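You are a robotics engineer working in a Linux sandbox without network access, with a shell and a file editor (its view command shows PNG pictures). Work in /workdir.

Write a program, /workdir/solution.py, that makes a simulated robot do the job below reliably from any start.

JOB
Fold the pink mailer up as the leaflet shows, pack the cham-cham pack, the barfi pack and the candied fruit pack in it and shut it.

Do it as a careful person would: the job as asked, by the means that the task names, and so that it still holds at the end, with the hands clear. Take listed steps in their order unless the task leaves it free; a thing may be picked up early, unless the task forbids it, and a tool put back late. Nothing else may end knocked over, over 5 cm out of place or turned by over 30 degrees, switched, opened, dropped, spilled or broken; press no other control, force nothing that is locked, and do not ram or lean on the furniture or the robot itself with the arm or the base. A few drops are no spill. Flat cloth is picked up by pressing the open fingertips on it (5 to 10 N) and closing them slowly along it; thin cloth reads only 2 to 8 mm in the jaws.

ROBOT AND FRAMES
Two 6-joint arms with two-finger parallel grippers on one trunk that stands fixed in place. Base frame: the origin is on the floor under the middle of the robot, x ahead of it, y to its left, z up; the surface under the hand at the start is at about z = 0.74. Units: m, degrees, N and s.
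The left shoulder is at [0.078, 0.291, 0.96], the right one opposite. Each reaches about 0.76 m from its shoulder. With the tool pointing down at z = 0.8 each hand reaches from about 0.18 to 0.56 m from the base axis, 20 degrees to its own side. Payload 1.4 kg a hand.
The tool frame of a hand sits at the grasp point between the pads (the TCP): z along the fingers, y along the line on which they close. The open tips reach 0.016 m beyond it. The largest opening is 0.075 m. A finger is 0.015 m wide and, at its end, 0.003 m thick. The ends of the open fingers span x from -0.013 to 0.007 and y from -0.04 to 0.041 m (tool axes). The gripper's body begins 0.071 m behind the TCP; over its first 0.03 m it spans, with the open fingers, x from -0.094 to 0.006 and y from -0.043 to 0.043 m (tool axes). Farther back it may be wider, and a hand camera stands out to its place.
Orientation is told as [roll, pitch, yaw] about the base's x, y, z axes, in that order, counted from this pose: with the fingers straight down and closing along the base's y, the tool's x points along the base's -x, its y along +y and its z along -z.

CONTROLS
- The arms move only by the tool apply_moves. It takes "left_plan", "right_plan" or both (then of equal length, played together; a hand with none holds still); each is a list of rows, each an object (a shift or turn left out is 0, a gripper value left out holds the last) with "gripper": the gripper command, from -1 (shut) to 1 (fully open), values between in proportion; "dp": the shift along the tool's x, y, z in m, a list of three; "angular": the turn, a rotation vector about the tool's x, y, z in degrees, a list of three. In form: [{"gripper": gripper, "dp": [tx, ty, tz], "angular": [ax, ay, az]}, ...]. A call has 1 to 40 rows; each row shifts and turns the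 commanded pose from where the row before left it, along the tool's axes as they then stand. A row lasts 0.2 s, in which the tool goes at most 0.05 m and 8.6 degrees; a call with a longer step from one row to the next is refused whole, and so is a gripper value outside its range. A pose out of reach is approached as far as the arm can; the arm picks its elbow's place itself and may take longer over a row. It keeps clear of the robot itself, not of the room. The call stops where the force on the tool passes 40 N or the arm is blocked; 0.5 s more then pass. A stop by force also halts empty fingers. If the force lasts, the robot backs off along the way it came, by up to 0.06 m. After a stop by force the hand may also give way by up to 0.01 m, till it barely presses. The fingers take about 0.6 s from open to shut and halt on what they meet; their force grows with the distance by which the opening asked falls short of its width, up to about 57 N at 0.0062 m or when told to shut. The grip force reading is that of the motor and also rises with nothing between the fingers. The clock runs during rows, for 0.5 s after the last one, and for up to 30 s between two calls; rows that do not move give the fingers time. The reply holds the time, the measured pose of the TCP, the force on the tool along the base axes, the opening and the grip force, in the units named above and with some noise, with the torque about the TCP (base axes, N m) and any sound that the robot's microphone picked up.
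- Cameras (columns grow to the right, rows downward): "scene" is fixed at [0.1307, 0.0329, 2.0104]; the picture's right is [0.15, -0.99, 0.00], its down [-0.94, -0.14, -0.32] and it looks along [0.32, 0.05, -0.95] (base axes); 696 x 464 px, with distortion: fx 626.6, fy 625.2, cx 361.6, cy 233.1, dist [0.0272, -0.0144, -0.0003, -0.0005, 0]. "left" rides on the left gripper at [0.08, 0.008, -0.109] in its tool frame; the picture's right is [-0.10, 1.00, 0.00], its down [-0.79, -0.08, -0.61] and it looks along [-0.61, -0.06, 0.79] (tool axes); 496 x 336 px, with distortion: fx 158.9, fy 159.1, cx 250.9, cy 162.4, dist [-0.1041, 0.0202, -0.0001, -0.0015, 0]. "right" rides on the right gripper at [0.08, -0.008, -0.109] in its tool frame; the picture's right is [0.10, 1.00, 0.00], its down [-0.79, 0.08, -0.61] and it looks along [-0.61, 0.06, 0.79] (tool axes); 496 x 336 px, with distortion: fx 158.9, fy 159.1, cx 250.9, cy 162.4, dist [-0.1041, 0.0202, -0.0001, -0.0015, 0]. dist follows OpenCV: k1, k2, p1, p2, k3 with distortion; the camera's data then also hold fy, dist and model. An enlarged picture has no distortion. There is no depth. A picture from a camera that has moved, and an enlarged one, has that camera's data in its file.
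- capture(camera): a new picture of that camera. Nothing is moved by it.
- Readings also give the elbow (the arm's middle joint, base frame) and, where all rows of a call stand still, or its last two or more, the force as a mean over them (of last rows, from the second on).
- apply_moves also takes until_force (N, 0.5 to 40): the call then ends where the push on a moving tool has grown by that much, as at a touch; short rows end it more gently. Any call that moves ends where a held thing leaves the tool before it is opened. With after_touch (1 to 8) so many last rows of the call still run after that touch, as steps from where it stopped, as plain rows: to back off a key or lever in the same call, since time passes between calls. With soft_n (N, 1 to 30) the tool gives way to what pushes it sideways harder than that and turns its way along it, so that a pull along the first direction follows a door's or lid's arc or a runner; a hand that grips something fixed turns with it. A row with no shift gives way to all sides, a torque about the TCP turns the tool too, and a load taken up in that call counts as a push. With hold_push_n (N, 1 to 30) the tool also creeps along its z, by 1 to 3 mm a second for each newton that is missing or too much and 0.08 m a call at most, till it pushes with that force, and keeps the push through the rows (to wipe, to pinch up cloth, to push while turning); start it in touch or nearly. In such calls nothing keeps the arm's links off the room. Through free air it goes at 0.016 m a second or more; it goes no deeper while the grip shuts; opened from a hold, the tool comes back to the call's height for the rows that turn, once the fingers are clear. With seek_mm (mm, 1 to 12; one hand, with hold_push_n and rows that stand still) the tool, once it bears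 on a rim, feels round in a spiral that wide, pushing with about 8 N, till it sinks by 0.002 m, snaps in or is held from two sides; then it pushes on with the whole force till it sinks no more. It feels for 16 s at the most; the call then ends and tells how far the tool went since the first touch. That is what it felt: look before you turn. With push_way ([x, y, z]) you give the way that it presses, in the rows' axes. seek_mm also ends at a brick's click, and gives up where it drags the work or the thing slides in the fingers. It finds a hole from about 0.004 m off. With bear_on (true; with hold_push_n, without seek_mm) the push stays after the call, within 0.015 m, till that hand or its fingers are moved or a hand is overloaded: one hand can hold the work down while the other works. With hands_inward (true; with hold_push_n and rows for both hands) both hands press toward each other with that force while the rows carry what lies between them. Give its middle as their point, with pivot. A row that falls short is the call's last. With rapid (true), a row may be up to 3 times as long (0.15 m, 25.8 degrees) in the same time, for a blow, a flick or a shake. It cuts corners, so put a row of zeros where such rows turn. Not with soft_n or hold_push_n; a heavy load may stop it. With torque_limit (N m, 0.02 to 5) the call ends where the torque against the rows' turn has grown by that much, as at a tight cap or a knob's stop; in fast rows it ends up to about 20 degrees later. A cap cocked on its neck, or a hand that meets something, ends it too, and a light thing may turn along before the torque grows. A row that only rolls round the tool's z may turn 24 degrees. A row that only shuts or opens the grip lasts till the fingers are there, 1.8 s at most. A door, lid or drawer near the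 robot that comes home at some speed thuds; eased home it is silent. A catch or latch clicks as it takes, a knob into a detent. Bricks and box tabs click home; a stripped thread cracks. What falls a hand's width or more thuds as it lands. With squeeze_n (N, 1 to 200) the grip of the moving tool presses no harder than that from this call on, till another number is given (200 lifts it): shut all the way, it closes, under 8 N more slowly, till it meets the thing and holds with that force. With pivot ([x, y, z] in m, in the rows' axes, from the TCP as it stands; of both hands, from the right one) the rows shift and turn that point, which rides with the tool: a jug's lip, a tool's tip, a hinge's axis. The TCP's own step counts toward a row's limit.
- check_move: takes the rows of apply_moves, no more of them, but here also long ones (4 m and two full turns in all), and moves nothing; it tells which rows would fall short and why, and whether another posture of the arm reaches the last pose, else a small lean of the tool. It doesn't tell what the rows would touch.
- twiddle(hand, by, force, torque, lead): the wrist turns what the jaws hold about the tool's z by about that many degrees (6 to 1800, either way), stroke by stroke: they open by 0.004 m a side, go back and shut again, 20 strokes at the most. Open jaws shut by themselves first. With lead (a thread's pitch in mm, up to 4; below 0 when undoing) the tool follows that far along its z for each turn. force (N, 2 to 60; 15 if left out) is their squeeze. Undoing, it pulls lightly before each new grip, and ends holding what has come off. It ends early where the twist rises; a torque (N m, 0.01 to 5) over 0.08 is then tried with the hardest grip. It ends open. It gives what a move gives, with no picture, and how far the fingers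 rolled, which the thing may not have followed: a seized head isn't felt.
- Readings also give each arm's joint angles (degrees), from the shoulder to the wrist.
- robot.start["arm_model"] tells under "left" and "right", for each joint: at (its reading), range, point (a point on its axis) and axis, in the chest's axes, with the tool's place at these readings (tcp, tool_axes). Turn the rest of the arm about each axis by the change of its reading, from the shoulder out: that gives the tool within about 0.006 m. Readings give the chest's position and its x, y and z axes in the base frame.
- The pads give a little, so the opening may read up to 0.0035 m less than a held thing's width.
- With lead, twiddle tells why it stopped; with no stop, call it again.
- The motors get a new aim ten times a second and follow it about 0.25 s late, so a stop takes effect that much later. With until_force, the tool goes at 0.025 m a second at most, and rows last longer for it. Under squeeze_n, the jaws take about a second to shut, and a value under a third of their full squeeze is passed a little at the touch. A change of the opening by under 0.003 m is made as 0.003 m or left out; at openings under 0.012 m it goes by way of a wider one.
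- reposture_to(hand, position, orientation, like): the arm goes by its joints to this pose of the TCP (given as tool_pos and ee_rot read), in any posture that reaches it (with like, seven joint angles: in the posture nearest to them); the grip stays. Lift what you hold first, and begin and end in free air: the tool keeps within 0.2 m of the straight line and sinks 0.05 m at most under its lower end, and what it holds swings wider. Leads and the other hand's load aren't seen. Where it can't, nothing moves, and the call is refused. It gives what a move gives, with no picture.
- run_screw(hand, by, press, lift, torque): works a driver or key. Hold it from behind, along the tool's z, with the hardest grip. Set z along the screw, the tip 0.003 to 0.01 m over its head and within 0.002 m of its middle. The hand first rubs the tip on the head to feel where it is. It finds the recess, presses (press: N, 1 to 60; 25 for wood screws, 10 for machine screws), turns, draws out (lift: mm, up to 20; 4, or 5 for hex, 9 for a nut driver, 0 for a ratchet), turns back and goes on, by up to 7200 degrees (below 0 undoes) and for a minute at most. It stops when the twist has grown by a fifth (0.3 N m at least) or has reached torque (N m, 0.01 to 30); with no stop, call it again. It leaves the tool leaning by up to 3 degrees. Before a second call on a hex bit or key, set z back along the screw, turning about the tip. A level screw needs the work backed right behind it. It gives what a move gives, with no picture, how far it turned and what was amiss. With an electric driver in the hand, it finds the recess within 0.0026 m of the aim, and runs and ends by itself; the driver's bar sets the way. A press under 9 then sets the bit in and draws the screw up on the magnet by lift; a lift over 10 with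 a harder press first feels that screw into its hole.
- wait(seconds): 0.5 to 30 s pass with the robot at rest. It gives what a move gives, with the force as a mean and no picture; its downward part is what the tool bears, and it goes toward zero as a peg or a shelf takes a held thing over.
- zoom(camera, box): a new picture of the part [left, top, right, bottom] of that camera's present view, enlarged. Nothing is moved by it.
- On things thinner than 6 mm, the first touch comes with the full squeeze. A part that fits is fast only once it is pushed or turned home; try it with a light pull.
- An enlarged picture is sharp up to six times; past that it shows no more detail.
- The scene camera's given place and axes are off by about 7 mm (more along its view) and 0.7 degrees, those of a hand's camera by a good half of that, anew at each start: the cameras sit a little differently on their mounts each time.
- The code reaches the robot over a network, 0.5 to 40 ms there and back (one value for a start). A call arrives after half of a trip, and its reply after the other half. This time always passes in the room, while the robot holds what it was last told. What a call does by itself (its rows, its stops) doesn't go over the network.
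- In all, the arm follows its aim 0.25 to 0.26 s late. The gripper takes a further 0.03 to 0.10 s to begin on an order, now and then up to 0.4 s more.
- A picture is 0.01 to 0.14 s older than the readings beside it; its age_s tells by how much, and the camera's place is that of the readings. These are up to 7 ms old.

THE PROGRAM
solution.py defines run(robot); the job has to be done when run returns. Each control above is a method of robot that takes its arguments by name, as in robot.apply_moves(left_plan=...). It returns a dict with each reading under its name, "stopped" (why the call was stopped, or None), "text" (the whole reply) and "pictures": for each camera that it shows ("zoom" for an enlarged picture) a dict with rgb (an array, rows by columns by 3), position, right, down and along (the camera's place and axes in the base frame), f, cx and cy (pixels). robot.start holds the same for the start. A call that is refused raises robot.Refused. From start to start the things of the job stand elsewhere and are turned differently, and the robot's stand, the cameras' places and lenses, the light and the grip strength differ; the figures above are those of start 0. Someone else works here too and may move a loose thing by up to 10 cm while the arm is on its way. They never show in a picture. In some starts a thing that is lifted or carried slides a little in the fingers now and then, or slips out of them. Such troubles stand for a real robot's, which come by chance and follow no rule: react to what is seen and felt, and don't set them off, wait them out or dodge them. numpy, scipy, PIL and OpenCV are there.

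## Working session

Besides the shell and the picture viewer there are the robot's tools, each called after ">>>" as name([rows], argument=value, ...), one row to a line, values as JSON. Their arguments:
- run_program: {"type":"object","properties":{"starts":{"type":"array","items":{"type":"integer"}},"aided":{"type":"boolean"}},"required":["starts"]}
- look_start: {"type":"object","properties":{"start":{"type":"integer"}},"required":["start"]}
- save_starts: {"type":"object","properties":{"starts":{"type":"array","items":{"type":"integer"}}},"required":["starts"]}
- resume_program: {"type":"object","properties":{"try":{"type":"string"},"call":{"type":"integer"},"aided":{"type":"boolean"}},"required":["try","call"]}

Start 0 reads:
clock: 0.0
left_tool_pos: [0.2978, 0.1505, 0.9905]
left_ee_rot: [-0.6, 0.1, -0.1]
left_ft_force: [-0.3, -0.1, -0.6]
left_torque: [-0.01, 0.01, 0.03]
left_gripper_width: 0.0751
left_grip_force: 0.1
left_joint angles: [27.7, 10.1, 0.0, 91.2, 78.5, 89.5, 27.6]
left_elbow: [0.1191, 0.2689, 1.2198]
right_tool_pos: [0.3113, -0.1178, 0.9529]
right_ee_rot: [0.5, 0.0, 0.2]
right_ft_force: [-0.3, 0.2, -0.1]
right_torque: [-0.04, 0.04, -0.02]
right_gripper_width: 0.0751
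right_grip_force: 0.1
right_joint angles: [31.5, 16.4, 0.0, 92.0, 71.4, 89.5, 31.3]
right_elbow: [0.14, -0.251, 1.213]
chest position: [0.0001, -0.0, 0.9599]
chest axes: [[1.0, 0.0, 0.0], [0.0, 1.0, 0.0], [0.0, 0.0, 1.0]]
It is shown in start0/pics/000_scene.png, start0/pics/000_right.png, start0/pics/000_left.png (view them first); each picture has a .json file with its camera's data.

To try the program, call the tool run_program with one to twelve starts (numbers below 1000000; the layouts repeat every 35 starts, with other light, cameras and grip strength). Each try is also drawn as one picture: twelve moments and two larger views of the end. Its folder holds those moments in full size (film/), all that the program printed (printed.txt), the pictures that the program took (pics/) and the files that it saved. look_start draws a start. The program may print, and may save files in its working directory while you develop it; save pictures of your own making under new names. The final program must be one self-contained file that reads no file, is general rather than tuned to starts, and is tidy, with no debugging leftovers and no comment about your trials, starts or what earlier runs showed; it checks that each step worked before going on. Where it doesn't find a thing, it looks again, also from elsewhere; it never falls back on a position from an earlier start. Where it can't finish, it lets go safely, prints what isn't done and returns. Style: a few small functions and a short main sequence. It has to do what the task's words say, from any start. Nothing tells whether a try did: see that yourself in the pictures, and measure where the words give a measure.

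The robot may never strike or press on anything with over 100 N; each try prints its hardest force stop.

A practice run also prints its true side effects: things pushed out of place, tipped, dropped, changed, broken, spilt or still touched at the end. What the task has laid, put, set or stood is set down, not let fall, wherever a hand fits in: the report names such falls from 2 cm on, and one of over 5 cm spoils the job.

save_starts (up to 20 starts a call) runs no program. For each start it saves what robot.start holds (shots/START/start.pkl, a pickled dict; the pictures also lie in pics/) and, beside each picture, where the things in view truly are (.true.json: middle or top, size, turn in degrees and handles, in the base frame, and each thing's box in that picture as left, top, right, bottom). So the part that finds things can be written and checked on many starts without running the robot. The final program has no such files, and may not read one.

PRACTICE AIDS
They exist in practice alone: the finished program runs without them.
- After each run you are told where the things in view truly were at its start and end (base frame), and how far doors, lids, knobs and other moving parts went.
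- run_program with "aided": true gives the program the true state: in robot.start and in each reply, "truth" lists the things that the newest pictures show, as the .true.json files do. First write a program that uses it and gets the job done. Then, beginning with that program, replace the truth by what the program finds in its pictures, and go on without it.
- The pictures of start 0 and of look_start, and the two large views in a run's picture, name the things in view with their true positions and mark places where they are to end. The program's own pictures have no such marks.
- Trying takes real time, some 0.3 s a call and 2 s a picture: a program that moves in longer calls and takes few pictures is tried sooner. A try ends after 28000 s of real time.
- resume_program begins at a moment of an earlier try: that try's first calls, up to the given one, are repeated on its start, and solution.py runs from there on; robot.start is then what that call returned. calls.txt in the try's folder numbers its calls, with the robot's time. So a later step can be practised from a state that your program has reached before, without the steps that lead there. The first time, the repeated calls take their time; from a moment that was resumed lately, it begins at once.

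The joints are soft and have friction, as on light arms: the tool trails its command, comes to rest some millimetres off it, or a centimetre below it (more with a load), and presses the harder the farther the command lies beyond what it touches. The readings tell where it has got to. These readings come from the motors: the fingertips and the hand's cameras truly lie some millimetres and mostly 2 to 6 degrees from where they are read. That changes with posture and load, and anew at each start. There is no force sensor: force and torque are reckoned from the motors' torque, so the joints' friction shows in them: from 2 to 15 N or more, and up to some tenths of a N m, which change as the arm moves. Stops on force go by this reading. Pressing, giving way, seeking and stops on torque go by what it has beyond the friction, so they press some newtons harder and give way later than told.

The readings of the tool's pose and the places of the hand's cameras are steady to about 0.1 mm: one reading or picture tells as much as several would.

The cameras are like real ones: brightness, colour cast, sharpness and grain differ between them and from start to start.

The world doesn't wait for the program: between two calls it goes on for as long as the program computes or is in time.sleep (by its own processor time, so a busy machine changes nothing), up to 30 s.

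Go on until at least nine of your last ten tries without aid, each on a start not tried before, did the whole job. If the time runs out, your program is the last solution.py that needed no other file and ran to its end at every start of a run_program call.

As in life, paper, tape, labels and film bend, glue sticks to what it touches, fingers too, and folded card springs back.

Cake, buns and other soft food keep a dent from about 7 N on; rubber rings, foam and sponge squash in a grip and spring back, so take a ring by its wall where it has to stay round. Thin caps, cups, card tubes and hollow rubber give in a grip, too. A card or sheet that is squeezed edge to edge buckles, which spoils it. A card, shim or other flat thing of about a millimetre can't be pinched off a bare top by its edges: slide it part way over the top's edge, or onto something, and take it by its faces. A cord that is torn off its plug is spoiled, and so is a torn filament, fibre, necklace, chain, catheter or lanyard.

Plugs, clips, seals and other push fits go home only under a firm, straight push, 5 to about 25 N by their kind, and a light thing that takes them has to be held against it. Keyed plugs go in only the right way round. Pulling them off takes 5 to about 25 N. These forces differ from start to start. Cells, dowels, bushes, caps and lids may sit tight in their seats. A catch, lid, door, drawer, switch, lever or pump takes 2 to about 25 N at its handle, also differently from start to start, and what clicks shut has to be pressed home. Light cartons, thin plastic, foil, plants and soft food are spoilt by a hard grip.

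```bash
cd /workdir; ls -laR . | head -50; cat start0/pics/*.json
```

```text
.:
total 16
drwxr-xr-x  4 agent agent 4096 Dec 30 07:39 .
drwxr-xr-x 22 root  root  4096 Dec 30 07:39 ..
drwxr-xr-x  2 agent agent 4096 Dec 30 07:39 pics
drwxr-xr-x  3 agent agent 4096 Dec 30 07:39 start0

./pics:
total 8
drwxr-xr-x 2 agent agent 4096 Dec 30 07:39 .
drwxr-xr-x 4 agent agent 4096 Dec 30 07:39 ..

./start0:
total 12
drwxr-xr-x 3 agent agent 4096 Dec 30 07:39 .
drwxr-xr-x 4 agent agent 4096 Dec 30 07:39 ..
drwxr-xr-x 2 agent agent 4096 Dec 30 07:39 pics

./start0/pics:
total 1044
drwxr-xr-x 2 agent agent   4096 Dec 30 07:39 .
drwxr-xr-x 3 agent agent   4096 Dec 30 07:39 ..
-rw-r--r-- 1 agent agent    276 Jan  1  1970 000_left.json
-rw-r--r-- 1 agent agent 254689 Jan  1  1970 000_left.png
-rw-r--r-- 1 agent agent    276 Jan  1  1970 000_right.json
-rw-r--r-- 1 agent agent 305675 Jan  1  1970 000_right.png
-rw-r--r-- 1 agent agent    276 Jan  1  1970 000_scene.json
-rw-r--r-- 1 agent agent 481817 Jan  1  1970 000_scene.png
{"position": [0.2175, 0.16, 1.0999], "right": [0.1001, 0.995, -0.0095], "down": [0.7876, -0.0734, 0.6119], "along": [0.6081, -0.0688, -0.791], "f": 158.9, "cx": 250.9, "cy": 162.4, "fy": 159.1, "dist": [-0.1041, 0.0202, -0.0001, -0.0015, 0], "model": "radial", "age_s": 0.022}{"position": [0.2307, -0.1268, 1.0619], "right": [-0.1, 0.9949, 0.0097], "down": [0.7872, 0.0732, 0.6123], "along": [0.6085, 0.0688, -0.7905], "f": 158.9, "cx": 250.9, "cy": 162.4, "fy": 159.1, "dist": [-0.1041, 0.0202, -0.0001, -0.0015, 0], "model": "radial", "age_s": 0.036}{"position": [0.1307, 0.0329, 2.0104], "right": [0.148, -0.989, 0.0], "down": [-0.9371, -0.1402, -0.3196], "along": [0.3161, 0.0473, -0.9475], "f": 626.6, "cx": 361.6, "cy": 233.1, "fy": 625.2, "dist": [0.0272, -0.0144, -0.0003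, -0.0005, 0], "model": "radial", "age_s": 0.098}
```

View /workdir/start0/pics/000_scene.png

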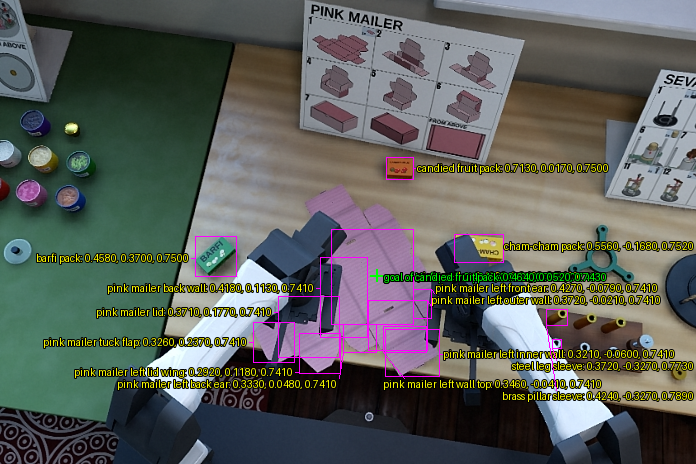

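View /workdir/start0/pics/000_right.png

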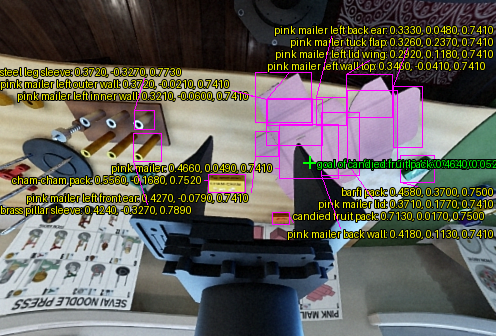

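View /workdir/start0/pics/000_left.png

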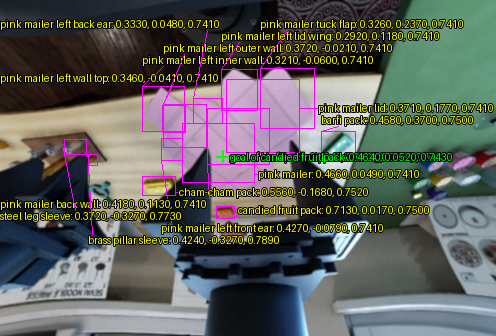

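>>> save_starts(starts=[0,1,2,3,4,5,6,7,8,9,10,11,12,13,14,15,16,17,18,19])

```text
shots/0: start.pkl, pics/000_scene.true.json, pics/000_right.true.json, pics/000_left.true.json
shots/1: start.pkl, pics/000_scene.true.json, pics/000_right.true.json, pics/000_left.true.json
shots/2: start.pkl, pics/000_scene.true.json, pics/000_right.true.json, pics/000_left.true.json
shots/3: start.pkl, pics/000_scene.true.json, pics/000_right.true.json, pics/000_left.true.json
shots/4: start.pkl, pics/000_scene.true.json, pics/000_right.true.json, pics/000_left.true.json
shots/5: start.pkl, pics/000_scene.true.json, pics/000_right.true.json, pics/000_left.true.json
shots/6: start.pkl, pics/000_scene.true.json, pics/000_right.true.json, pics/000_left.true.json
shots/7: start.pkl, pics/000_scene.true.json, pics/000_right.true.json, pics/000_left.true.json
shots/8: start.pkl, pics/000_scene.true.json, pics/000_right.true.json, pics/000_left.true.json
shots/9: start.pkl, pics/000_scene.true.json, pics/000_right.true.json, pics/000_left.true.json
shots/10: start.pkl, pics/000_scene.true.json, pics/000_right.true.json, pics/000_left.true.json
shots/11: start.pkl, pics/000_scene.true.json, pics/000_right.true.json, pics/000_left.true.json
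shots/12: start.pkl, pics/000_scene.true.json, pics/000_right.true.json, pics/000_left.true.json
shots/13: start.pkl, pics/000_scene.true.json, pics/000_right.true.json, pics/000_left.true.json
shots/14: start.pkl, pics/000_scene.true.json, pics/000_right.true.json, pics/000_left.true.json
shots/15: start.pkl, pics/000_scene.true.json, pics/000_right.true.json, pics/000_left.true.json
shots/16: start.pkl, pics/000_scene.true.json, pics/000_right.true.json, pics/000_left.true.json
shots/17: start.pkl, pics/000_scene.true.json, pics/000_right.true.json, pics/000_left.true.json
shots/18: start.pkl, pics/000_scene.true.json, pics/000_right.true.json, pics/000_left.true.json
shots/19: start.pkl, pics/000_scene.true.json, pics/000_right.true.json, pics/000_left.true.json
```

```bash
cd /workdir; python3 -c "import numpy, scipy, cv2, PIL, sys; print(sys.version, numpy.__version__, scipy.__version__, cv2.__version__, PIL.__version__)"; nproc; free -g; pip list 2>/dev/null | head -50
```

```text
3.13.15 (main, Aug  5 2026, 12:25:43) [GCC 15.3.0] 2.3.5 1.16.1 4.12.0 12.3.0
2
               total        used        free      shared  buff/cache   available
Mem:               3           0           3           0           0           3
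Swap:              0           0           0
```

>>> save_starts(starts=[20,21,22,23,24,25,26,27,28,29,30,31,32,33,34])

```text
shots/20: start.pkl, pics/000_scene.true.json, pics/000_right.true.json, pics/000_left.true.json
shots/21: start.pkl, pics/000_scene.true.json, pics/000_right.true.json, pics/000_left.true.json
shots/22: start.pkl, pics/000_scene.true.json, pics/000_right.true.json, pics/000_left.true.json
shots/23: start.pkl, pics/000_scene.true.json, pics/000_right.true.json, pics/000_left.true.json
shots/24: start.pkl, pics/000_scene.true.json, pics/000_right.true.json, pics/000_left.true.json
shots/25: start.pkl, pics/000_scene.true.json, pics/000_right.true.json, pics/000_left.true.json
shots/26: start.pkl, pics/000_scene.true.json, pics/000_right.true.json, pics/000_left.true.json
shots/27: start.pkl, pics/000_scene.true.json, pics/000_right.true.json, pics/000_left.true.json
shots/28: start.pkl, pics/000_scene.true.json, pics/000_right.true.json, pics/000_left.true.json
shots/29: start.pkl, pics/000_scene.true.json, pics/000_right.true.json, pics/000_left.true.json
shots/30: start.pkl, pics/000_scene.true.json, pics/000_right.true.json, pics/000_left.true.json
shots/31: start.pkl, pics/000_scene.true.json, pics/000_right.true.json, pics/000_left.true.json
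shots/32: start.pkl, pics/000_scene.true.json, pics/000_right.true.json, pics/000_left.true.json
shots/33: start.pkl, pics/000_scene.true.json, pics/000_right.true.json, pics/000_left.true.json
shots/34: start.pkl, pics/000_scene.true.json, pics/000_right.true.json, pics/000_left.true.json
```

```bash
cd /workdir; ls -R shots/0; cat shots/0/pics/000_scene.true.json; echo; python3 -c "
import pickle
d=pickle.load(open('shots/0/start.pkl','rb'))
for k,v in d.items():
    if k=='pictures':
        for c,p in v.items(): print(c,{a:(b.shape if a=='rgb' else b) for a,b in p.items()})
    else: print(k,':',v)
"
```

```text
shots/0:
pics
start.pkl

shots/0/pics:
000_left.json
000_left.png
000_left.true.json
000_right.json
000_right.png
000_right.true.json
000_scene.json
000_scene.png
000_scene.true.json
{"time_s": 0.0, "things": [{"name": "pink mailer", "centre": [0.466, 0.049, 0.741], "size": [0.176, 0.103, 0.003], "yaw": 37.0, "tilt": 0, "foot_top_z": [0.74, 0.743], "box": [331, 229, 413, 324]}, {"name": "cham-cham pack", "centre": [0.556, -0.168, 0.752], "size": [0.1, 0.045, 0.024], "yaw": 93.0, "tilt": 0, "foot_top_z": [0.74, 0.764], "box": [454, 234, 503, 262]}, {"name": "pink mailer inside", "top": [0.464, 0.052, 0.743], "size": [0.132, 0.076], "yaw": 37.0}, {"name": "barfi pack", "centre": [0.458, 0.37, 0.75], "size": [0.075, 0.04, 0.02], "yaw": -36.0, "tilt": 0, "foot_top_z": [0.74, 0.76], "box": [195, 236, 236, 276]}, {"name": "candied fruit pack", "centre": [0.713, 0.017, 0.75], "size": [0.055, 0.04, 0.02], "yaw": -84.0, "tilt": 0, "foot_top_z": [0.74, 0.76], "box": [386, 157, 413, 179]}, {"name": "pink mailer left inner wall", "centre": [0.321, -0.06, 0.741], "handles": [[0.304, -0.072, 0.741]], "moves": "turns", "axis": [-0.6, 0.8, 0.0], "pivot": [0.343, -0.043, 0.741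], "now": -0.0, "shut_open": [90.0, 0.0], "box": [385, 329, 439, 376]}, {"name": "pink mailer left wall top", "centre": [0.346, -0.041, 0.741], "moves": "turns", "axis": [-0.6, 0.8, 0.0], "pivot": [0.349, -0.039, 0.741], "now": -0.0, "shut_open": [90.0, 0.0], "box": [383, 326, 426, 352]}, {"name": "pink mailer left outer wall", "centre": [0.372, -0.021, 0.741], "moves": "turns", "axis": [-0.6, 0.8, 0.0], "pivot": [0.395, -0.004, 0.741], "now": -0.0, "shut_open": [90.0, 0.0], "box": [368, 300, 427, 350]}, {"name": "pink mailer left front ear", "centre": [0.427, -0.079, 0.741], "handles": [[0.411, -0.086, 0.741]], "moves": "turns", "axis": [-0.6, 0.8, 0.0], "pivot": [0.447, -0.067, 0.741], "now": -0.0, "shut_open": [90.0, 0.0], "box": [413, 289, 431, 318]}, {"name": "pink mailer left lid wing", "centre": [0.292, 0.118, 0.741], "handles": [[0.27, 0.115, 0.741]], "moves": "turns", "axis": [-0.6, 0.8, 0.0], "pivot": [0.31, 0.129, 0.741], "now": 0.0, "shut_open": [90.0, 0.0], "box": [299, 333, 340, 373]}, {"name": "pink mailer lid", "centre": [0.371, 0.177, 0.741], "moves": "turns", "axis": [0.8, 0.6, 0.0], "pivot": [0.401, 0.137, 0.741], "now": -0.0, "shut_open": [90.0, 0.0], "box": [278, 296, 339, 357]}, {"name": "pink mailer tuck flap", "centre": [0.326, 0.237, 0.741], "handles": [[0.315, 0.251, 0.741]], "moves": "turns", "axis": [0.8, 0.6, 0.0], "pivot": [0.341, 0.216, 0.741], "now": -0.0, "shut_open": [90.0, 0.0], "box": [253, 322, 294, 362]}, {"name": "pink mailer left back ear", "centre": [0.333, 0.048, 0.741], "handles": [[0.321, 0.035, 0.741]], "moves": "turns", "axis": [-0.6, 0.8, 0.0], "pivot": [0.35, 0.063, 0.741], "now": 0.0, "shut_open": [90.0, 0.0], "box": [343, 324, 376, 352]}, {"name": "pink mailer back wall", "centre": [0.418, 0.113, 0.741], "moves": "turns",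 "axis": [0.8, 0.6, 0.0], "pivot": [0.435, 0.09, 0.741], "now": -0.0, "shut_open": [90.0, 0.0], "box": [320, 257, 367, 337]}, {"name": "steel leg sleeve", "centre": [0.372, -0.327, 0.773], "size": [0.018, 0.017, 0.046], "yaw": -90.0, "tilt": 0, "foot_top_z": [0.75, 0.796], "box": [552, 339, 561, 348]}, {"name": "brass pillar sleeve", "centre": [0.424, -0.327, 0.789], "size": [0.018, 0.017, 0.078], "yaw": -90.0, "tilt": 0, "foot_top_z": [0.75, 0.828], "box": [546, 309, 567, 325]}]}
stopped : None
text : clock: 0.0
left_tool_pos: [0.2978, 0.1505, 0.9905]
left_ee_rot: [-0.6, 0.1, -0.1]
left_ft_force: [-0.3, -0.1, -0.6]
left_torque: [-0.01, 0.01, 0.03]
left_gripper_width: 0.0751
left_grip_force: 0.1
left_joint angles: [27.7, 10.1, 0.0, 91.2, 78.5, 89.5, 27.6]
left_elbow: [0.1191, 0.2689, 1.2198]
right_tool_pos: [0.3113, -0.1178, 0.9529]
right_ee_rot: [0.5, 0.0, 0.2]
right_ft_force: [-0.3, 0.2, -0.1]
right_torque: [-0.04, 0.04, -0.02]
right_gripper_width: 0.0751
right_grip_force: 0.1
right_joint angles: [31.5, 16.4, 0.0, 92.0, 71.4, 89.5, 31.3]
right_elbow: [0.14, -0.251, 1.213]
chest position: [0.0001, -0.0, 0.9599]
chest axes: [[1.0, 0.0, 0.0], [0.0, 1.0, 0.0], [0.0, 0.0, 1.0]]
clock : 0.0
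left_tool_pos : [0.2978, 0.1505, 0.9905]
left_ee_rot : [-0.6, 0.1, -0.1]
left_ft_force : [-0.3, -0.1, -0.6]
left_torque : [-0.01, 0.01, 0.03]
left_gripper_width : 0.0751
left_grip_force : 0.1
left_joint angles : [27.7, 10.1, 0.0, 91.2, 78.5, 89.5, 27.6]
left_elbow : [0.1191, 0.2689, 1.2198]
right_tool_pos : [0.3113, -0.1178, 0.9529]
right_ee_rot : [0.5, 0.0, 0.2]
right_ft_force : [-0.3, 0.2, -0.1]
right_torque : [-0.04, 0.04, -0.02]
right_gripper_width : 0.0751
right_grip_force : 0.1
right_joint angles : [31.5, 16.4, 0.0, 92.0, 71.4, 89.5, 31.3]
right_elbow : [0.14, -0.251, 1.213]
chest position : [0.0001, -0.0, 0.9599]
chest axes : [[1.0, 0.0, 0.0], [0.0, 1.0, 0.0], [0.0, 0.0, 1.0]]
scene {'position': array([0.1307, 0.0329, 2.0104]), 'right': array([ 0.148, -0.989,  0.   ]), 'down': array([-0.9371, -0.1402, -0.3196]), 'along': array([ 0.3161,  0.0473, -0.9475]), 'f': 626.6, 'cx': 361.6, 'cy': 233.1, 'fy': 625.2, 'dist': array([ 0.0272, -0.0144, -0.0003, -0.0005,  0.    ]), 'model': 'radial', 'age_s': 0.098, 'rgb': (464, 696, 3)}
right {'position': array([ 0.2307, -0.1268,  1.0619]), 'right': array([-0.1   ,  0.9949,  0.0097]), 'down': array([0.7872, 0.0732, 0.6123]), 'along': array([ 0.6085,  0.0688, -0.7905]), 'f': 158.9, 'cx': 250.9, 'cy': 162.4, 'fy': 159.1, 'dist': array([-1.041e-01,  2.020e-02, -1.000e-04, -1.500e-03,  0.000e+00]), 'model': 'radial', 'age_s': 0.036, 'rgb': (336, 496, 3)}
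left {'position': array([0.2175, 0.16  , 1.0999]), 'right': array([ 0.1001,  0.995 , -0.0095]), 'down': array([ 0.7876, -0.0734,  0.6119]), 'along': array([ 0.6081, -0.0688, -0.791 ]), 'f': 158.9, 'cx': 250.9, 'cy': 162.4, 'fy': 159.1, 'dist': array([-1.041e-01,  2.020e-02, -1.000e-04, -1.500e-03,  0.000e+00]), 'model': 'radial', 'age_s': 0.022, 'rgb': (336, 496, 3)}
arm_model : {'left': {'at': [27.7, 10.08, 0.0, 91.23, 78.5, 89.47, 27.57], 'range': [[-148.0, 173.0], [-88.0, 118.0], [0.0, 0.0], [2.0, 175.0], [-88.0, 88.0], [2.0, 178.0], [-118.0, 118.0]], 'point': [[0.06, 0.3, -0.0409], [0.0777, 0.2907, 0.0], [0.0777, 0.2907, 0.0], [0.1186, 0.2692, 0.2599], [0.3417, 0.1521, 0.2707], [0.3769, 0.1336, 0.1969], [0.3419, 0.1516, 0.1614]], 'axis': [[0.0, 0.0, -1.0], [0.4649, 0.8854, 0.0], [0.0, 0.0, 0.0], [0.4649, 0.8854, 0.0], [0.4649, 0.8854, 0.0], [0.8854, -0.4649, 0.0033], [0.0014, 0.0097, 1.0]], 'slides': [False, False, False, False, False, False, False], 'tcp': [0.2977, 0.1505, 0.0305], 'tool_axes': [[-1.0, 0.0024, 0.0013], [0.0024, 1.0, -0.0097], [-0.0014, -0.0097, -1.0]]}, 'right': {'at': [31.45, 16.36, 0.0, 91.99, 71.4, 89.52, 31.29], 'range': [[-148.0, 173.0], [-88.0, 118.0], [0.0, 0.0], [2.0, 175.0], [-88.0, 88.0], [2.0, 178.0], [-118.0, 118.0]], 'point': [[0.06, -0.3, -0.0409], [0.077, -0.2895, 0.0], [0.077, -0.2895, 0.0], [0.1405, -0.2507, 0.2533], [0.355, -0.1195, 0.2331], [0.389, -0.0988, 0.1593], [0.3552, -0.1191, 0.1238]], 'axis': [[0.0, 0.0, 1.0], [-0.5218, 0.8531, 0.0], [0.0, 0.0, 0.0], [-0.5218, 0.8531, 0.0], [-0.5218, 0.8531, 0.0], [-0.8531, -0.5218, -0.0044], [-0.0006, 0.0095, -1.0]], 'slides': [False, False, False, False, False, False, False], 'tcp': [0.3112, -0.1179, -0.0071], 'tool_axes': [[-1.0, -0.0029, 0.0006], [-0.0029, 1.0, 0.0095], [-0.0006, 0.0095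, -1.0]]}}
```

```bash
cd /workdir; mkdir -p tools view; cat > tools/summ.py <<'E'
import json,pickle,numpy as np
for s in range(35):
    T={}
    for c in ['scene','left','right']:
        for t in json.load(open(f'shots/{s}/pics/000_{c}.true.json'))['things']: T[t['name']]=t
    m=T.get('pink mailer'); 
    out=f"{s:2d} mailer {m['centre'][:2]} z{m['foot_top_z']} yaw {m['yaw']} size {m['size']} in {T.get('pink mailer inside',{}).get('size')}"
    lid=T.get('pink mailer lid') or T.get('pink mailer back wall')
    d=np.array(lid['centre'])-m['centre']; out+=f" liddir {np.degrees(np.arctan2(d[1],d[0])):.0f}"
    print(out)
    for n in T:
        if 'mailer' not in n: print('      ',n,T[n].get('centre'),T[n].get('size'),T[n].get('yaw'))
E
python3 tools/summ.py
```

```text
 0 mailer [0.466, 0.049] z[0.74, 0.743] yaw 37.0 size [0.176, 0.103, 0.003] in [0.132, 0.076] liddir 127
       cham-cham pack [0.556, -0.168, 0.752] [0.1, 0.045, 0.024] 93.0
       barfi pack [0.458, 0.37, 0.75] [0.075, 0.04, 0.02] -36.0
       candied fruit pack [0.713, 0.017, 0.75] [0.055, 0.04, 0.02] -84.0
       steel leg sleeve [0.372, -0.327, 0.773] [0.018, 0.017, 0.046] -90.0
       brass pillar sleeve [0.424, -0.327, 0.789] [0.018, 0.017, 0.078] -90.0
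 1 mailer [0.416, 0.039] z[0.74, 0.743] yaw 130.0 size [0.176, 0.103, 0.003] in [0.132, 0.076] liddir -140
       cham-cham pack [0.424, -0.27, 0.752] [0.1, 0.045, 0.024] -25.0
       barfi pack [0.391, 0.291, 0.75] [0.075, 0.04, 0.02] -166.0
       candied fruit pack [0.472, -0.183, 0.75] [0.055, 0.04, 0.02] 164.0Traceback (most recent call last):
  File "/workdir/tools/summ.py", line 9, in <module>
    d=np.array(lid['centre'])-m['centre']; out+=f" liddir {np.degrees(np.arctan2(d[1],d[0])):.0f}"
               ~~~^^^^^^^^^^
TypeError: 'NoneType' object is not subscriptable
```

```bash
cd /workdir; cat > tools/mont.py <<'E'
import pickle,numpy as np,cv2
for g in range(0,35,12):
    ims=[]
    for s in range(g,min(g+12,35)):
        d=pickle.load(open(f'shots/{s}/start.pkl','rb'))
        im=d['pictures']['scene']['rgb'].copy()
        im=cv2.resize(im,(600,400),interpolation=cv2.INTER_AREA)
        cv2.putText(im,str(s),(5,25),0,0.9,(255,255,0),2)
        ims.append(im)
    while len(ims)<12: ims.append(ims[0]*0)
    M=np.vstack([np.hstack(ims[i:i+3]) for i in range(0,12,3)])
    cv2.imwrite(f'view/m{g}.jpg',M[...,::-1])
E
python3 tools/mont.py
```

```text
(no output)
```

```bash
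cd /workdir; cat > tools/summ.py <<'E'
import json,pickle,numpy as np
for s in range(35):
    T={}
    for c in ['scene','left','right']:
        for t in json.load(open(f'shots/{s}/pics/000_{c}.true.json'))['things']: T[t['name']]=t
    m=T.get('pink mailer'); 
    out=f"{s:2d} mailer {m['centre'][:2]} z{m['foot_top_z']} yaw {m['yaw']} size {m['size']} in {T.get('pink mailer inside',{}).get('size')}"
    lid=T.get('pink mailer lid') or T.get('pink mailer back wall')
    if lid:
        d=np.array(lid['centre'])-m['centre']; out+=f" liddir {np.degrees(np.arctan2(d[1],d[0])):.0f}"
    print(out)
    for n in T:
        if 'mailer' not in n: print('      ',n,T[n].get('centre'),T[n].get('size'),T[n].get('yaw'))
E
python3 tools/summ.py
```

```text
 0 mailer [0.466, 0.049] z[0.74, 0.743] yaw 37.0 size [0.176, 0.103, 0.003] in [0.132, 0.076] liddir 127
       cham-cham pack [0.556, -0.168, 0.752] [0.1, 0.045, 0.024] 93.0
       barfi pack [0.458, 0.37, 0.75] [0.075, 0.04, 0.02] -36.0
       candied fruit pack [0.713, 0.017, 0.75] [0.055, 0.04, 0.02] -84.0
       steel leg sleeve [0.372, -0.327, 0.773] [0.018, 0.017, 0.046] -90.0
       brass pillar sleeve [0.424, -0.327, 0.789] [0.018, 0.017, 0.078] -90.0
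 1 mailer [0.416, 0.039] z[0.74, 0.743] yaw 130.0 size [0.176, 0.103, 0.003] in [0.132, 0.076] liddir -140
       cham-cham pack [0.424, -0.27, 0.752] [0.1, 0.045, 0.024] -25.0
       barfi pack [0.391, 0.291, 0.75] [0.075, 0.04, 0.02] -166.0
       candied fruit pack [0.472, -0.183, 0.75] [0.055, 0.04, 0.02] 164.0
 2 mailer [0.372, 0.053] z[0.74, 0.743] yaw -72.0 size [0.176, 0.103, 0.003] in [0.132, 0.076]
       cham-cham pack [0.293, -0.192, 0.752] [0.1, 0.045, 0.024] -70.0
       barfi pack [0.355, 0.402, 0.75] [0.075, 0.04, 0.02] -179.0
       candied fruit pack [0.56, -0.109, 0.75] [0.055, 0.04, 0.02] -150.0
       brass pillar sleeve [0.374, -0.327, 0.789] [0.018, 0.017, 0.078] -90.0
 3 mailer [0.412, -0.028] z[0.74, 0.743] yaw 165.0 size [0.176, 0.103, 0.003] in [0.132, 0.076] liddir -105
       cham-cham pack [0.324, -0.349, 0.752] [0.1, 0.045, 0.024] -160.0
       barfi pack [0.337, 0.26, 0.75] [0.075, 0.04, 0.02] 59.0
       candied fruit pack [0.549, -0.364, 0.75] [0.055, 0.04, 0.02] 98.0
       brass pillar sleeve [0.374, -0.427, 0.789] [0.018, 0.017, 0.078] -90.0
       steel leg sleeve [0.322, -0.427, 0.773] [0.018, 0.017, 0.046] -90.0
 4 mailer [0.413, -0.038] z[0.74, 0.743] yaw -68.0 size [0.176, 0.103, 0.003] in [0.132, 0.076]
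       cham-cham pack [0.364, -0.327, 0.752] [0.1, 0.045, 0.024] 31.0
       barfi pack [0.533, 0.194, 0.75] [0.075, 0.04, 0.02] 72.0
       candied fruit pack [0.507, -0.348, 0.75] [0.055, 0.04, 0.02] 49.0
       steel leg sleeve [0.372, -0.427, 0.773] [0.018, 0.017, 0.046] -90.0
       brass pillar sleeve [0.424, -0.427, 0.789] [0.018, 0.017, 0.078] -90.0
 5 mailer [0.369, 0.021] z[0.74, 0.743] yaw -51.0 size [0.176, 0.103, 0.003] in [0.132, 0.076]
       cham-cham pack [0.406, -0.297, 0.752] [0.1, 0.045, 0.024] -169.0
       barfi pack [0.303, 0.25, 0.75] [0.075, 0.04, 0.02] -108.0
       candied fruit pack [0.604, -0.27, 0.75] [0.055, 0.04, 0.02] -76.0
       press spindle [0.348, -0.592, 0.786] [0.026, 0.026, 0.072] 90.0
       brass pillar sleeve [0.374, -0.427, 0.789] [0.018, 0.017, 0.078] -90.0
       steel leg sleeve [0.322, -0.427, 0.773] [0.018, 0.017, 0.046] -90.0
       peg board [0.348, -0.507, 0.754] [0.21, 0.1, 0.028] -90.0
 6 mailer [0.404, 0.012] z[0.74, 0.743] yaw -19.0 size [0.176, 0.103, 0.003] in [0.132, 0.076] liddir 70
       cham-cham pack [0.4, -0.165, 0.752] [0.1, 0.045, 0.024] 75.0
       barfi pack [0.414, 0.311, 0.75] [0.075, 0.04, 0.02] -127.0
       candied fruit pack [0.603, -0.171, 0.75] [0.055, 0.04, 0.02] 109.0
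       brass pillar sleeve [0.374, -0.327, 0.789] [0.018, 0.017, 0.078] -90.0
       steel leg sleeve [0.322, -0.327, 0.773] [0.018, 0.017, 0.046] -90.0
 7 mailer [0.303, -0.181] z[0.74, 0.743] yaw -62.0 size [0.176, 0.103, 0.003] in [0.132, 0.076]
       cham-cham pack [0.28, -0.388, 0.752] [0.1, 0.045, 0.024] 30.0
       barfi pack [0.349, 0.21, 0.75] [0.075, 0.04, 0.02] 77.0
       candied fruit pack [0.522, -0.27, 0.75] [0.055, 0.04, 0.02] -12.0
       brass pillar sleeve [0.324, -0.477, 0.789] [0.018, 0.017, 0.078] -90.0
       steel leg sleeve [0.272, -0.477, 0.773] [0.018, 0.017, 0.046] -90.0
 8 mailer [0.393, 0.037] z[0.74, 0.743] yaw -99.0 size [0.176, 0.103, 0.003] in [0.132, 0.076] liddir -9
       cham-cham pack [0.387, -0.262, 0.752] [0.1, 0.045, 0.024] -119.0
       barfi pack [0.347, 0.296, 0.75] [0.075, 0.04, 0.02] 15.0
       candied fruit pack [0.492, -0.25, 0.75] [0.055, 0.04, 0.02] -125.0
 9 mailer [0.311, 0.017] z[0.74, 0.743] yaw -95.0 size [0.176, 0.103, 0.003] in [0.132, 0.076]
       cham-cham pack [0.348, -0.258, 0.752] [0.1, 0.045, 0.024] -106.0
       barfi pack [0.443, 0.32, 0.75] [0.075, 0.04, 0.02] -22.0
       candied fruit pack [0.458, -0.296, 0.75] [0.055, 0.04, 0.02] 144.0
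10 mailer [0.372, 0.064] z[0.74, 0.743] yaw -31.0 size [0.176, 0.103, 0.003] in [0.132, 0.076] liddir 59
       cham-cham pack [0.639, -0.111, 0.752] [0.1, 0.045, 0.024] -177.0
       barfi pack [0.32, 0.31, 0.75] [0.075, 0.04, 0.02] 58.0
       candied fruit pack [0.416, -0.185, 0.75] [0.055, 0.04, 0.02] -87.0
11 mailer [0.293, -0.001] z[0.74, 0.743] yaw -103.0 size [0.176, 0.103, 0.003] in [0.132, 0.076]
       cham-cham pack [0.256, -0.298, 0.752] [0.1, 0.045, 0.024] -78.0
       barfi pack [0.338, 0.273, 0.75] [0.075, 0.04, 0.02] 150.0
       candied fruit pack [0.515, -0.169, 0.75] [0.055, 0.04, 0.02] 149.0
12 mailer [0.488, -0.122] z[0.74, 0.743] yaw 18.0 size [0.176, 0.103, 0.003] in [0.132, 0.076] liddir 108
       cham-cham pack [0.504, -0.29, 0.752] [0.1, 0.045, 0.024] 154.0
       barfi pack [0.345, 0.262, 0.75] [0.075, 0.04, 0.02] 79.0
       candied fruit pack [0.636, -0.359, 0.75] [0.055, 0.04, 0.02] 51.0
       brass pillar sleeve [0.424, -0.427, 0.789] [0.018, 0.017, 0.078] -90.0
       steel leg sleeve [0.372, -0.427, 0.773] [0.018, 0.017, 0.046] -90.0
13 mailer [0.423, 0.055] z[0.74, 0.743] yaw -125.0 size [0.176, 0.103, 0.003] in [0.132, 0.076]
       cham-cham pack [0.435, -0.224, 0.752] [0.1, 0.045, 0.024] 95.0
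       barfi pack [0.468, 0.427, 0.75] [0.075, 0.04, 0.02] -160.0
       candied fruit pack [0.665, -0.216, 0.75] [0.055, 0.04, 0.02] 4.0
       press spindle [0.398, -0.492, 0.786] [0.026, 0.026, 0.072] 90.0
       steel leg sleeve [0.372, -0.382, 0.773] [0.018, 0.017, 0.046] -90.0
       brass pillar sleeve [0.424, -0.382, 0.789] [0.018, 0.017, 0.078] -90.0
14 mailer [0.353, -0.029] z[0.74, 0.743] yaw -119.0 size [0.176, 0.103, 0.003] in [0.132, 0.076]
       cham-cham pack [0.534, -0.403, 0.752] [0.1, 0.045, 0.024] 40.0
       barfi pack [0.514, 0.119, 0.75] [0.075, 0.04, 0.02] -97.0
       candied fruit pack [0.532, -0.289, 0.75] [0.055, 0.04, 0.02] 51.0
       steel leg sleeve [0.322, -0.587, 0.773] [0.018, 0.017, 0.046] -90.0
       brass pillar sleeve [0.374, -0.587, 0.789] [0.018, 0.017, 0.078] -90.0
15 mailer [0.332, 0.029] z[0.74, 0.743] yaw -91.0 size [0.176, 0.103, 0.003] in [0.132, 0.076] liddir -1
       cham-cham pack [0.276, -0.361, 0.752] [0.1, 0.045, 0.024] 178.0
       barfi pack [0.478, 0.18, 0.75] [0.075, 0.04, 0.02] -11.0
       candied fruit pack [0.392, -0.288, 0.75] [0.055, 0.04, 0.02] 170.0
16 mailer [0.45, 0.061] z[0.74, 0.743] yaw -96.0 size [0.176, 0.103, 0.003] in [0.132, 0.076] liddir -6
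       cham-cham pack [0.597, -0.257, 0.752] [0.1, 0.045, 0.024] 171.0
       barfi pack [0.478, 0.408, 0.75] [0.075, 0.04, 0.02] 24.0
       candied fruit pack [0.415, -0.243, 0.75] [0.055, 0.04, 0.02] 76.0
       steel leg sleeve [0.422, -0.382, 0.773] [0.018, 0.017, 0.046] -90.0
       brass pillar sleeve [0.474, -0.327, 0.789] [0.018, 0.017, 0.078] -90.0
17 mailer [0.362, -0.003] z[0.74, 0.743] yaw -67.0 size [0.176, 0.103, 0.003] in [0.132, 0.076] liddir 23
       cham-cham pack [0.399, -0.304, 0.752] [0.1, 0.045, 0.024] -172.0
       barfi pack [0.297, 0.319, 0.75] [0.075, 0.04, 0.02] 78.0
       candied fruit pack [0.529, -0.223, 0.75] [0.055, 0.04, 0.02] 13.0
       brass pillar sleeve [0.374, -0.377, 0.789] [0.018, 0.017, 0.078] -90.0
18 mailer [0.44, -0.031] z[0.74, 0.743] yaw -71.0 size [0.176, 0.103, 0.003] in [0.132, 0.076]
       cham-cham pack [0.493, -0.274, 0.752] [0.1, 0.045, 0.024] -10.0
       barfi pack [0.422, 0.214, 0.75] [0.075, 0.04, 0.02] 179.0
       candied fruit pack [0.451, -0.352, 0.75] [0.055, 0.04, 0.02] 160.0
       brass pillar sleeve [0.424, -0.477, 0.789] [0.018, 0.017, 0.078] -90.0
       steel leg sleeve [0.372, -0.477, 0.773] [0.018, 0.017, 0.046] -90.0
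19 mailer [0.476, 0.055] z[0.74, 0.743] yaw -90.0 size [0.176, 0.103, 0.003] in [0.132, 0.076]
       cham-cham pack [0.571, -0.272, 0.752] [0.1, 0.045, 0.024] 71.0
       barfi pack [0.612, 0.261, 0.75] [0.075, 0.04, 0.02] -177.0
       candied fruit pack [0.652, -0.146, 0.75] [0.055, 0.04, 0.02] 18.0
       steel leg sleeve [0.422, -0.377, 0.773] [0.018, 0.017, 0.046] -90.0
       press spindle [0.448, -0.542, 0.786] [0.026, 0.026, 0.072] 90.0
       brass pillar sleeve [0.474, -0.377, 0.789] [0.018, 0.017, 0.078] -90.0
20 mailer [0.378, -0.052] z[0.74, 0.743] yaw -81.0 size [0.176, 0.103, 0.003] in [0.132, 0.076]
       cham-cham pack [0.566, -0.274, 0.752] [0.1, 0.045, 0.024] -46.0
       barfi pack [0.313, 0.268, 0.75] [0.075, 0.04, 0.02] -152.0
       candied fruit pack [0.433, -0.327, 0.75] [0.055, 0.04, 0.02] -6.0
       steel leg sleeve [0.322, -0.427, 0.773] [0.018, 0.017, 0.046] -90.0
       press spindle [0.348, -0.592, 0.786] [0.026, 0.026, 0.072] 90.0
       brass pillar sleeve [0.374, -0.537, 0.789] [0.018, 0.017, 0.078] -90.0
21 mailer [0.431, -0.067] z[0.74, 0.743] yaw -34.0 size [0.176, 0.103, 0.003] in [0.132, 0.076] liddir 55
       cham-cham pack [0.359, -0.327, 0.752] [0.1, 0.045, 0.024] -58.0
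       barfi pack [0.429, 0.283, 0.75] [0.075, 0.04, 0.02] -28.0
       candied fruit pack [0.682, -0.204, 0.75] [0.055, 0.04, 0.02] 81.0
22 mailer [0.406, -0.029] z[0.74, 0.743] yaw -66.0 size [0.176, 0.103, 0.003] in [0.132, 0.076] liddir 23
       cham-cham pack [0.472, -0.317, 0.752] [0.1, 0.045, 0.024] -83.0
       barfi pack [0.42, 0.261, 0.75] [0.075, 0.04, 0.02] -99.0
       candied fruit pack [0.394, -0.246, 0.75] [0.055, 0.04, 0.02] 13.0
23 mailer [0.45, -0.016] z[0.74, 0.743] yaw -95.0 size [0.176, 0.103, 0.003] in [0.132, 0.076]
       cham-cham pack [0.445, -0.319, 0.752] [0.1, 0.045, 0.024] 170.0
       barfi pack [0.511, 0.223, 0.75] [0.075, 0.04, 0.02] -37.0
       candied fruit pack [0.589, -0.284, 0.75] [0.055, 0.04, 0.02] 78.0
       steel leg sleeve [0.372, -0.427, 0.773] [0.018, 0.017, 0.046] -90.0
       brass pillar sleeve [0.424, -0.427, 0.789] [0.018, 0.017, 0.078] -90.0
       press spindle [0.398, -0.592, 0.786] [0.026, 0.026, 0.072] 90.0
       peg board [0.398, -0.507, 0.754] [0.21, 0.1, 0.028] -90.0
24 mailer [0.416, 0.073] z[0.74, 0.743] yaw -63.0 size [0.176, 0.103, 0.003] in [0.132, 0.076] liddir 27
       cham-cham pack [0.354, -0.204, 0.752] [0.1, 0.045, 0.024] -174.0
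       barfi pack [0.386, 0.373, 0.75] [0.075, 0.04, 0.02] -148.0
       candied fruit pack [0.519, -0.2, 0.75] [0.055, 0.04, 0.02] -63.0
25 mailer [0.411, 0.009] z[0.74, 0.743] yaw -35.0 size [0.176, 0.103, 0.003] in [0.132, 0.076]
       cham-cham pack [0.383, -0.252, 0.752] [0.1, 0.045, 0.024] 140.0
       barfi pack [0.393, 0.29, 0.75] [0.075, 0.04, 0.02] 166.0
       candied fruit pack [0.633, -0.203, 0.75] [0.055, 0.04, 0.02] 176.0
       brass pillar sleeve [0.374, -0.432, 0.789] [0.018, 0.017, 0.078] -90.0
       steel leg sleeve [0.322, -0.432, 0.773] [0.018, 0.017, 0.046] -90.0
26 mailer [0.427, 0.051] z[0.74, 0.743] yaw -114.0 size [0.176, 0.103, 0.003] in [0.132, 0.076]
       cham-cham pack [0.306, -0.306, 0.752] [0.1, 0.045, 0.024] -13.0
       barfi pack [0.304, 0.294, 0.75] [0.075, 0.04, 0.02] 7.0
       candied fruit pack [0.445, -0.208, 0.75] [0.055, 0.04, 0.02] -97.0
       brass pillar sleeve [0.374, -0.377, 0.789] [0.018, 0.017, 0.078] -90.0
       steel leg sleeve [0.322, -0.377, 0.773] [0.018, 0.017, 0.046] -90.0
27 mailer [0.518, 0.027] z[0.74, 0.743] yaw 71.0 size [0.176, 0.103, 0.003] in [0.132, 0.076] liddir 161
       cham-cham pack [0.423, -0.301, 0.752] [0.1, 0.045, 0.024] 31.0
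       barfi pack [0.43, 0.266, 0.75] [0.075, 0.04, 0.02] 34.0
       candied fruit pack [0.73, -0.209, 0.75] [0.055, 0.04, 0.02] -157.0
28 mailer [0.334, 0.119] z[0.74, 0.743] yaw -89.0 size [0.176, 0.103, 0.003] in [0.132, 0.076]
       cham-cham pack [0.278, -0.136, 0.752] [0.1, 0.045, 0.024] 107.0
       barfi pack [0.305, 0.382, 0.75] [0.075, 0.04, 0.02] -145.0
       candied fruit pack [0.468, -0.174, 0.75] [0.055, 0.04, 0.02] 145.0
       press spindle [0.348, -0.442, 0.786] [0.026, 0.026, 0.072] 90.0
       brass pillar sleeve [0.374, -0.277, 0.789] [0.018, 0.017, 0.078] -90.0
       steel leg sleeve [0.322, -0.277, 0.773] [0.018, 0.017, 0.046] -90.0
       peg board [0.348, -0.357, 0.754] [0.21, 0.1, 0.028] -90.0
29 mailer [0.465, 0.04] z[0.74, 0.743] yaw 55.0 size [0.176, 0.103, 0.003] in [0.132, 0.076] liddir 145
       cham-cham pack [0.664, -0.225, 0.752] [0.1, 0.045, 0.024] 119.0
       barfi pack [0.551, 0.389, 0.75] [0.075, 0.04, 0.02] -155.0
       candied fruit pack [0.495, -0.209, 0.75] [0.055, 0.04, 0.02] 36.0
30 mailer [0.394, 0.064] z[0.74, 0.743] yaw -109.0 size [0.176, 0.103, 0.003] in [0.132, 0.076] liddir -20
       cham-cham pack [0.582, -0.192, 0.752] [0.1, 0.045, 0.024] 62.0
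       barfi pack [0.462, 0.34, 0.75] [0.075, 0.04, 0.02] 22.0
       candied fruit pack [0.446, -0.171, 0.75] [0.055, 0.04, 0.02] 67.0
31 mailer [0.444, 0.133] z[0.74, 0.743] yaw -84.0 size [0.176, 0.103, 0.003] in [0.132, 0.076] liddir 6
       cham-cham pack [0.395, -0.177, 0.752] [0.1, 0.045, 0.024] 145.0
       barfi pack [0.357, 0.395, 0.75] [0.075, 0.04, 0.02] 11.0
       candied fruit pack [0.612, -0.038, 0.75] [0.055, 0.04, 0.02] 61.0
32 mailer [0.354, 0.092] z[0.74, 0.743] yaw -123.0 size [0.176, 0.103, 0.003] in [0.132, 0.076] liddir -33
       cham-cham pack [0.287, -0.172, 0.752] [0.1, 0.045, 0.024] 105.0
       barfi pack [0.26, 0.274, 0.75] [0.075, 0.04, 0.02] -130.0
       candied fruit pack [0.43, -0.271, 0.75] [0.055, 0.04, 0.02] 99.0
33 mailer [0.346, 0.085] z[0.74, 0.743] yaw -101.0 size [0.176, 0.103, 0.003] in [0.132, 0.076]
       cham-cham pack [0.343, -0.217, 0.752] [0.1, 0.045, 0.024] -90.0
       barfi pack [0.448, 0.362, 0.75] [0.075, 0.04, 0.02] 27.0
       candied fruit pack [0.637, -0.118, 0.75] [0.055, 0.04, 0.02] 2.0
       press spindle [0.298, -0.492, 0.786] [0.026, 0.026, 0.072] 90.0
       brass pillar sleeve [0.324, -0.327, 0.789] [0.018, 0.017, 0.078] -90.0
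       steel leg sleeve [0.272, -0.327, 0.773] [0.018, 0.017, 0.046] -90.0
       peg board [0.298, -0.407, 0.754] [0.21, 0.1, 0.028] -90.0
34 mailer [0.412, -0.018] z[0.74, 0.743] yaw -97.0 size [0.176, 0.103, 0.003] in [0.132, 0.076] liddir -7
       cham-cham pack [0.368, -0.308, 0.752] [0.1, 0.045, 0.024] -166.0
       barfi pack [0.47, 0.261, 0.75] [0.075, 0.04, 0.02] 16.0
       candied fruit pack [0.538, -0.327, 0.75] [0.055, 0.04, 0.02] 36.0
```

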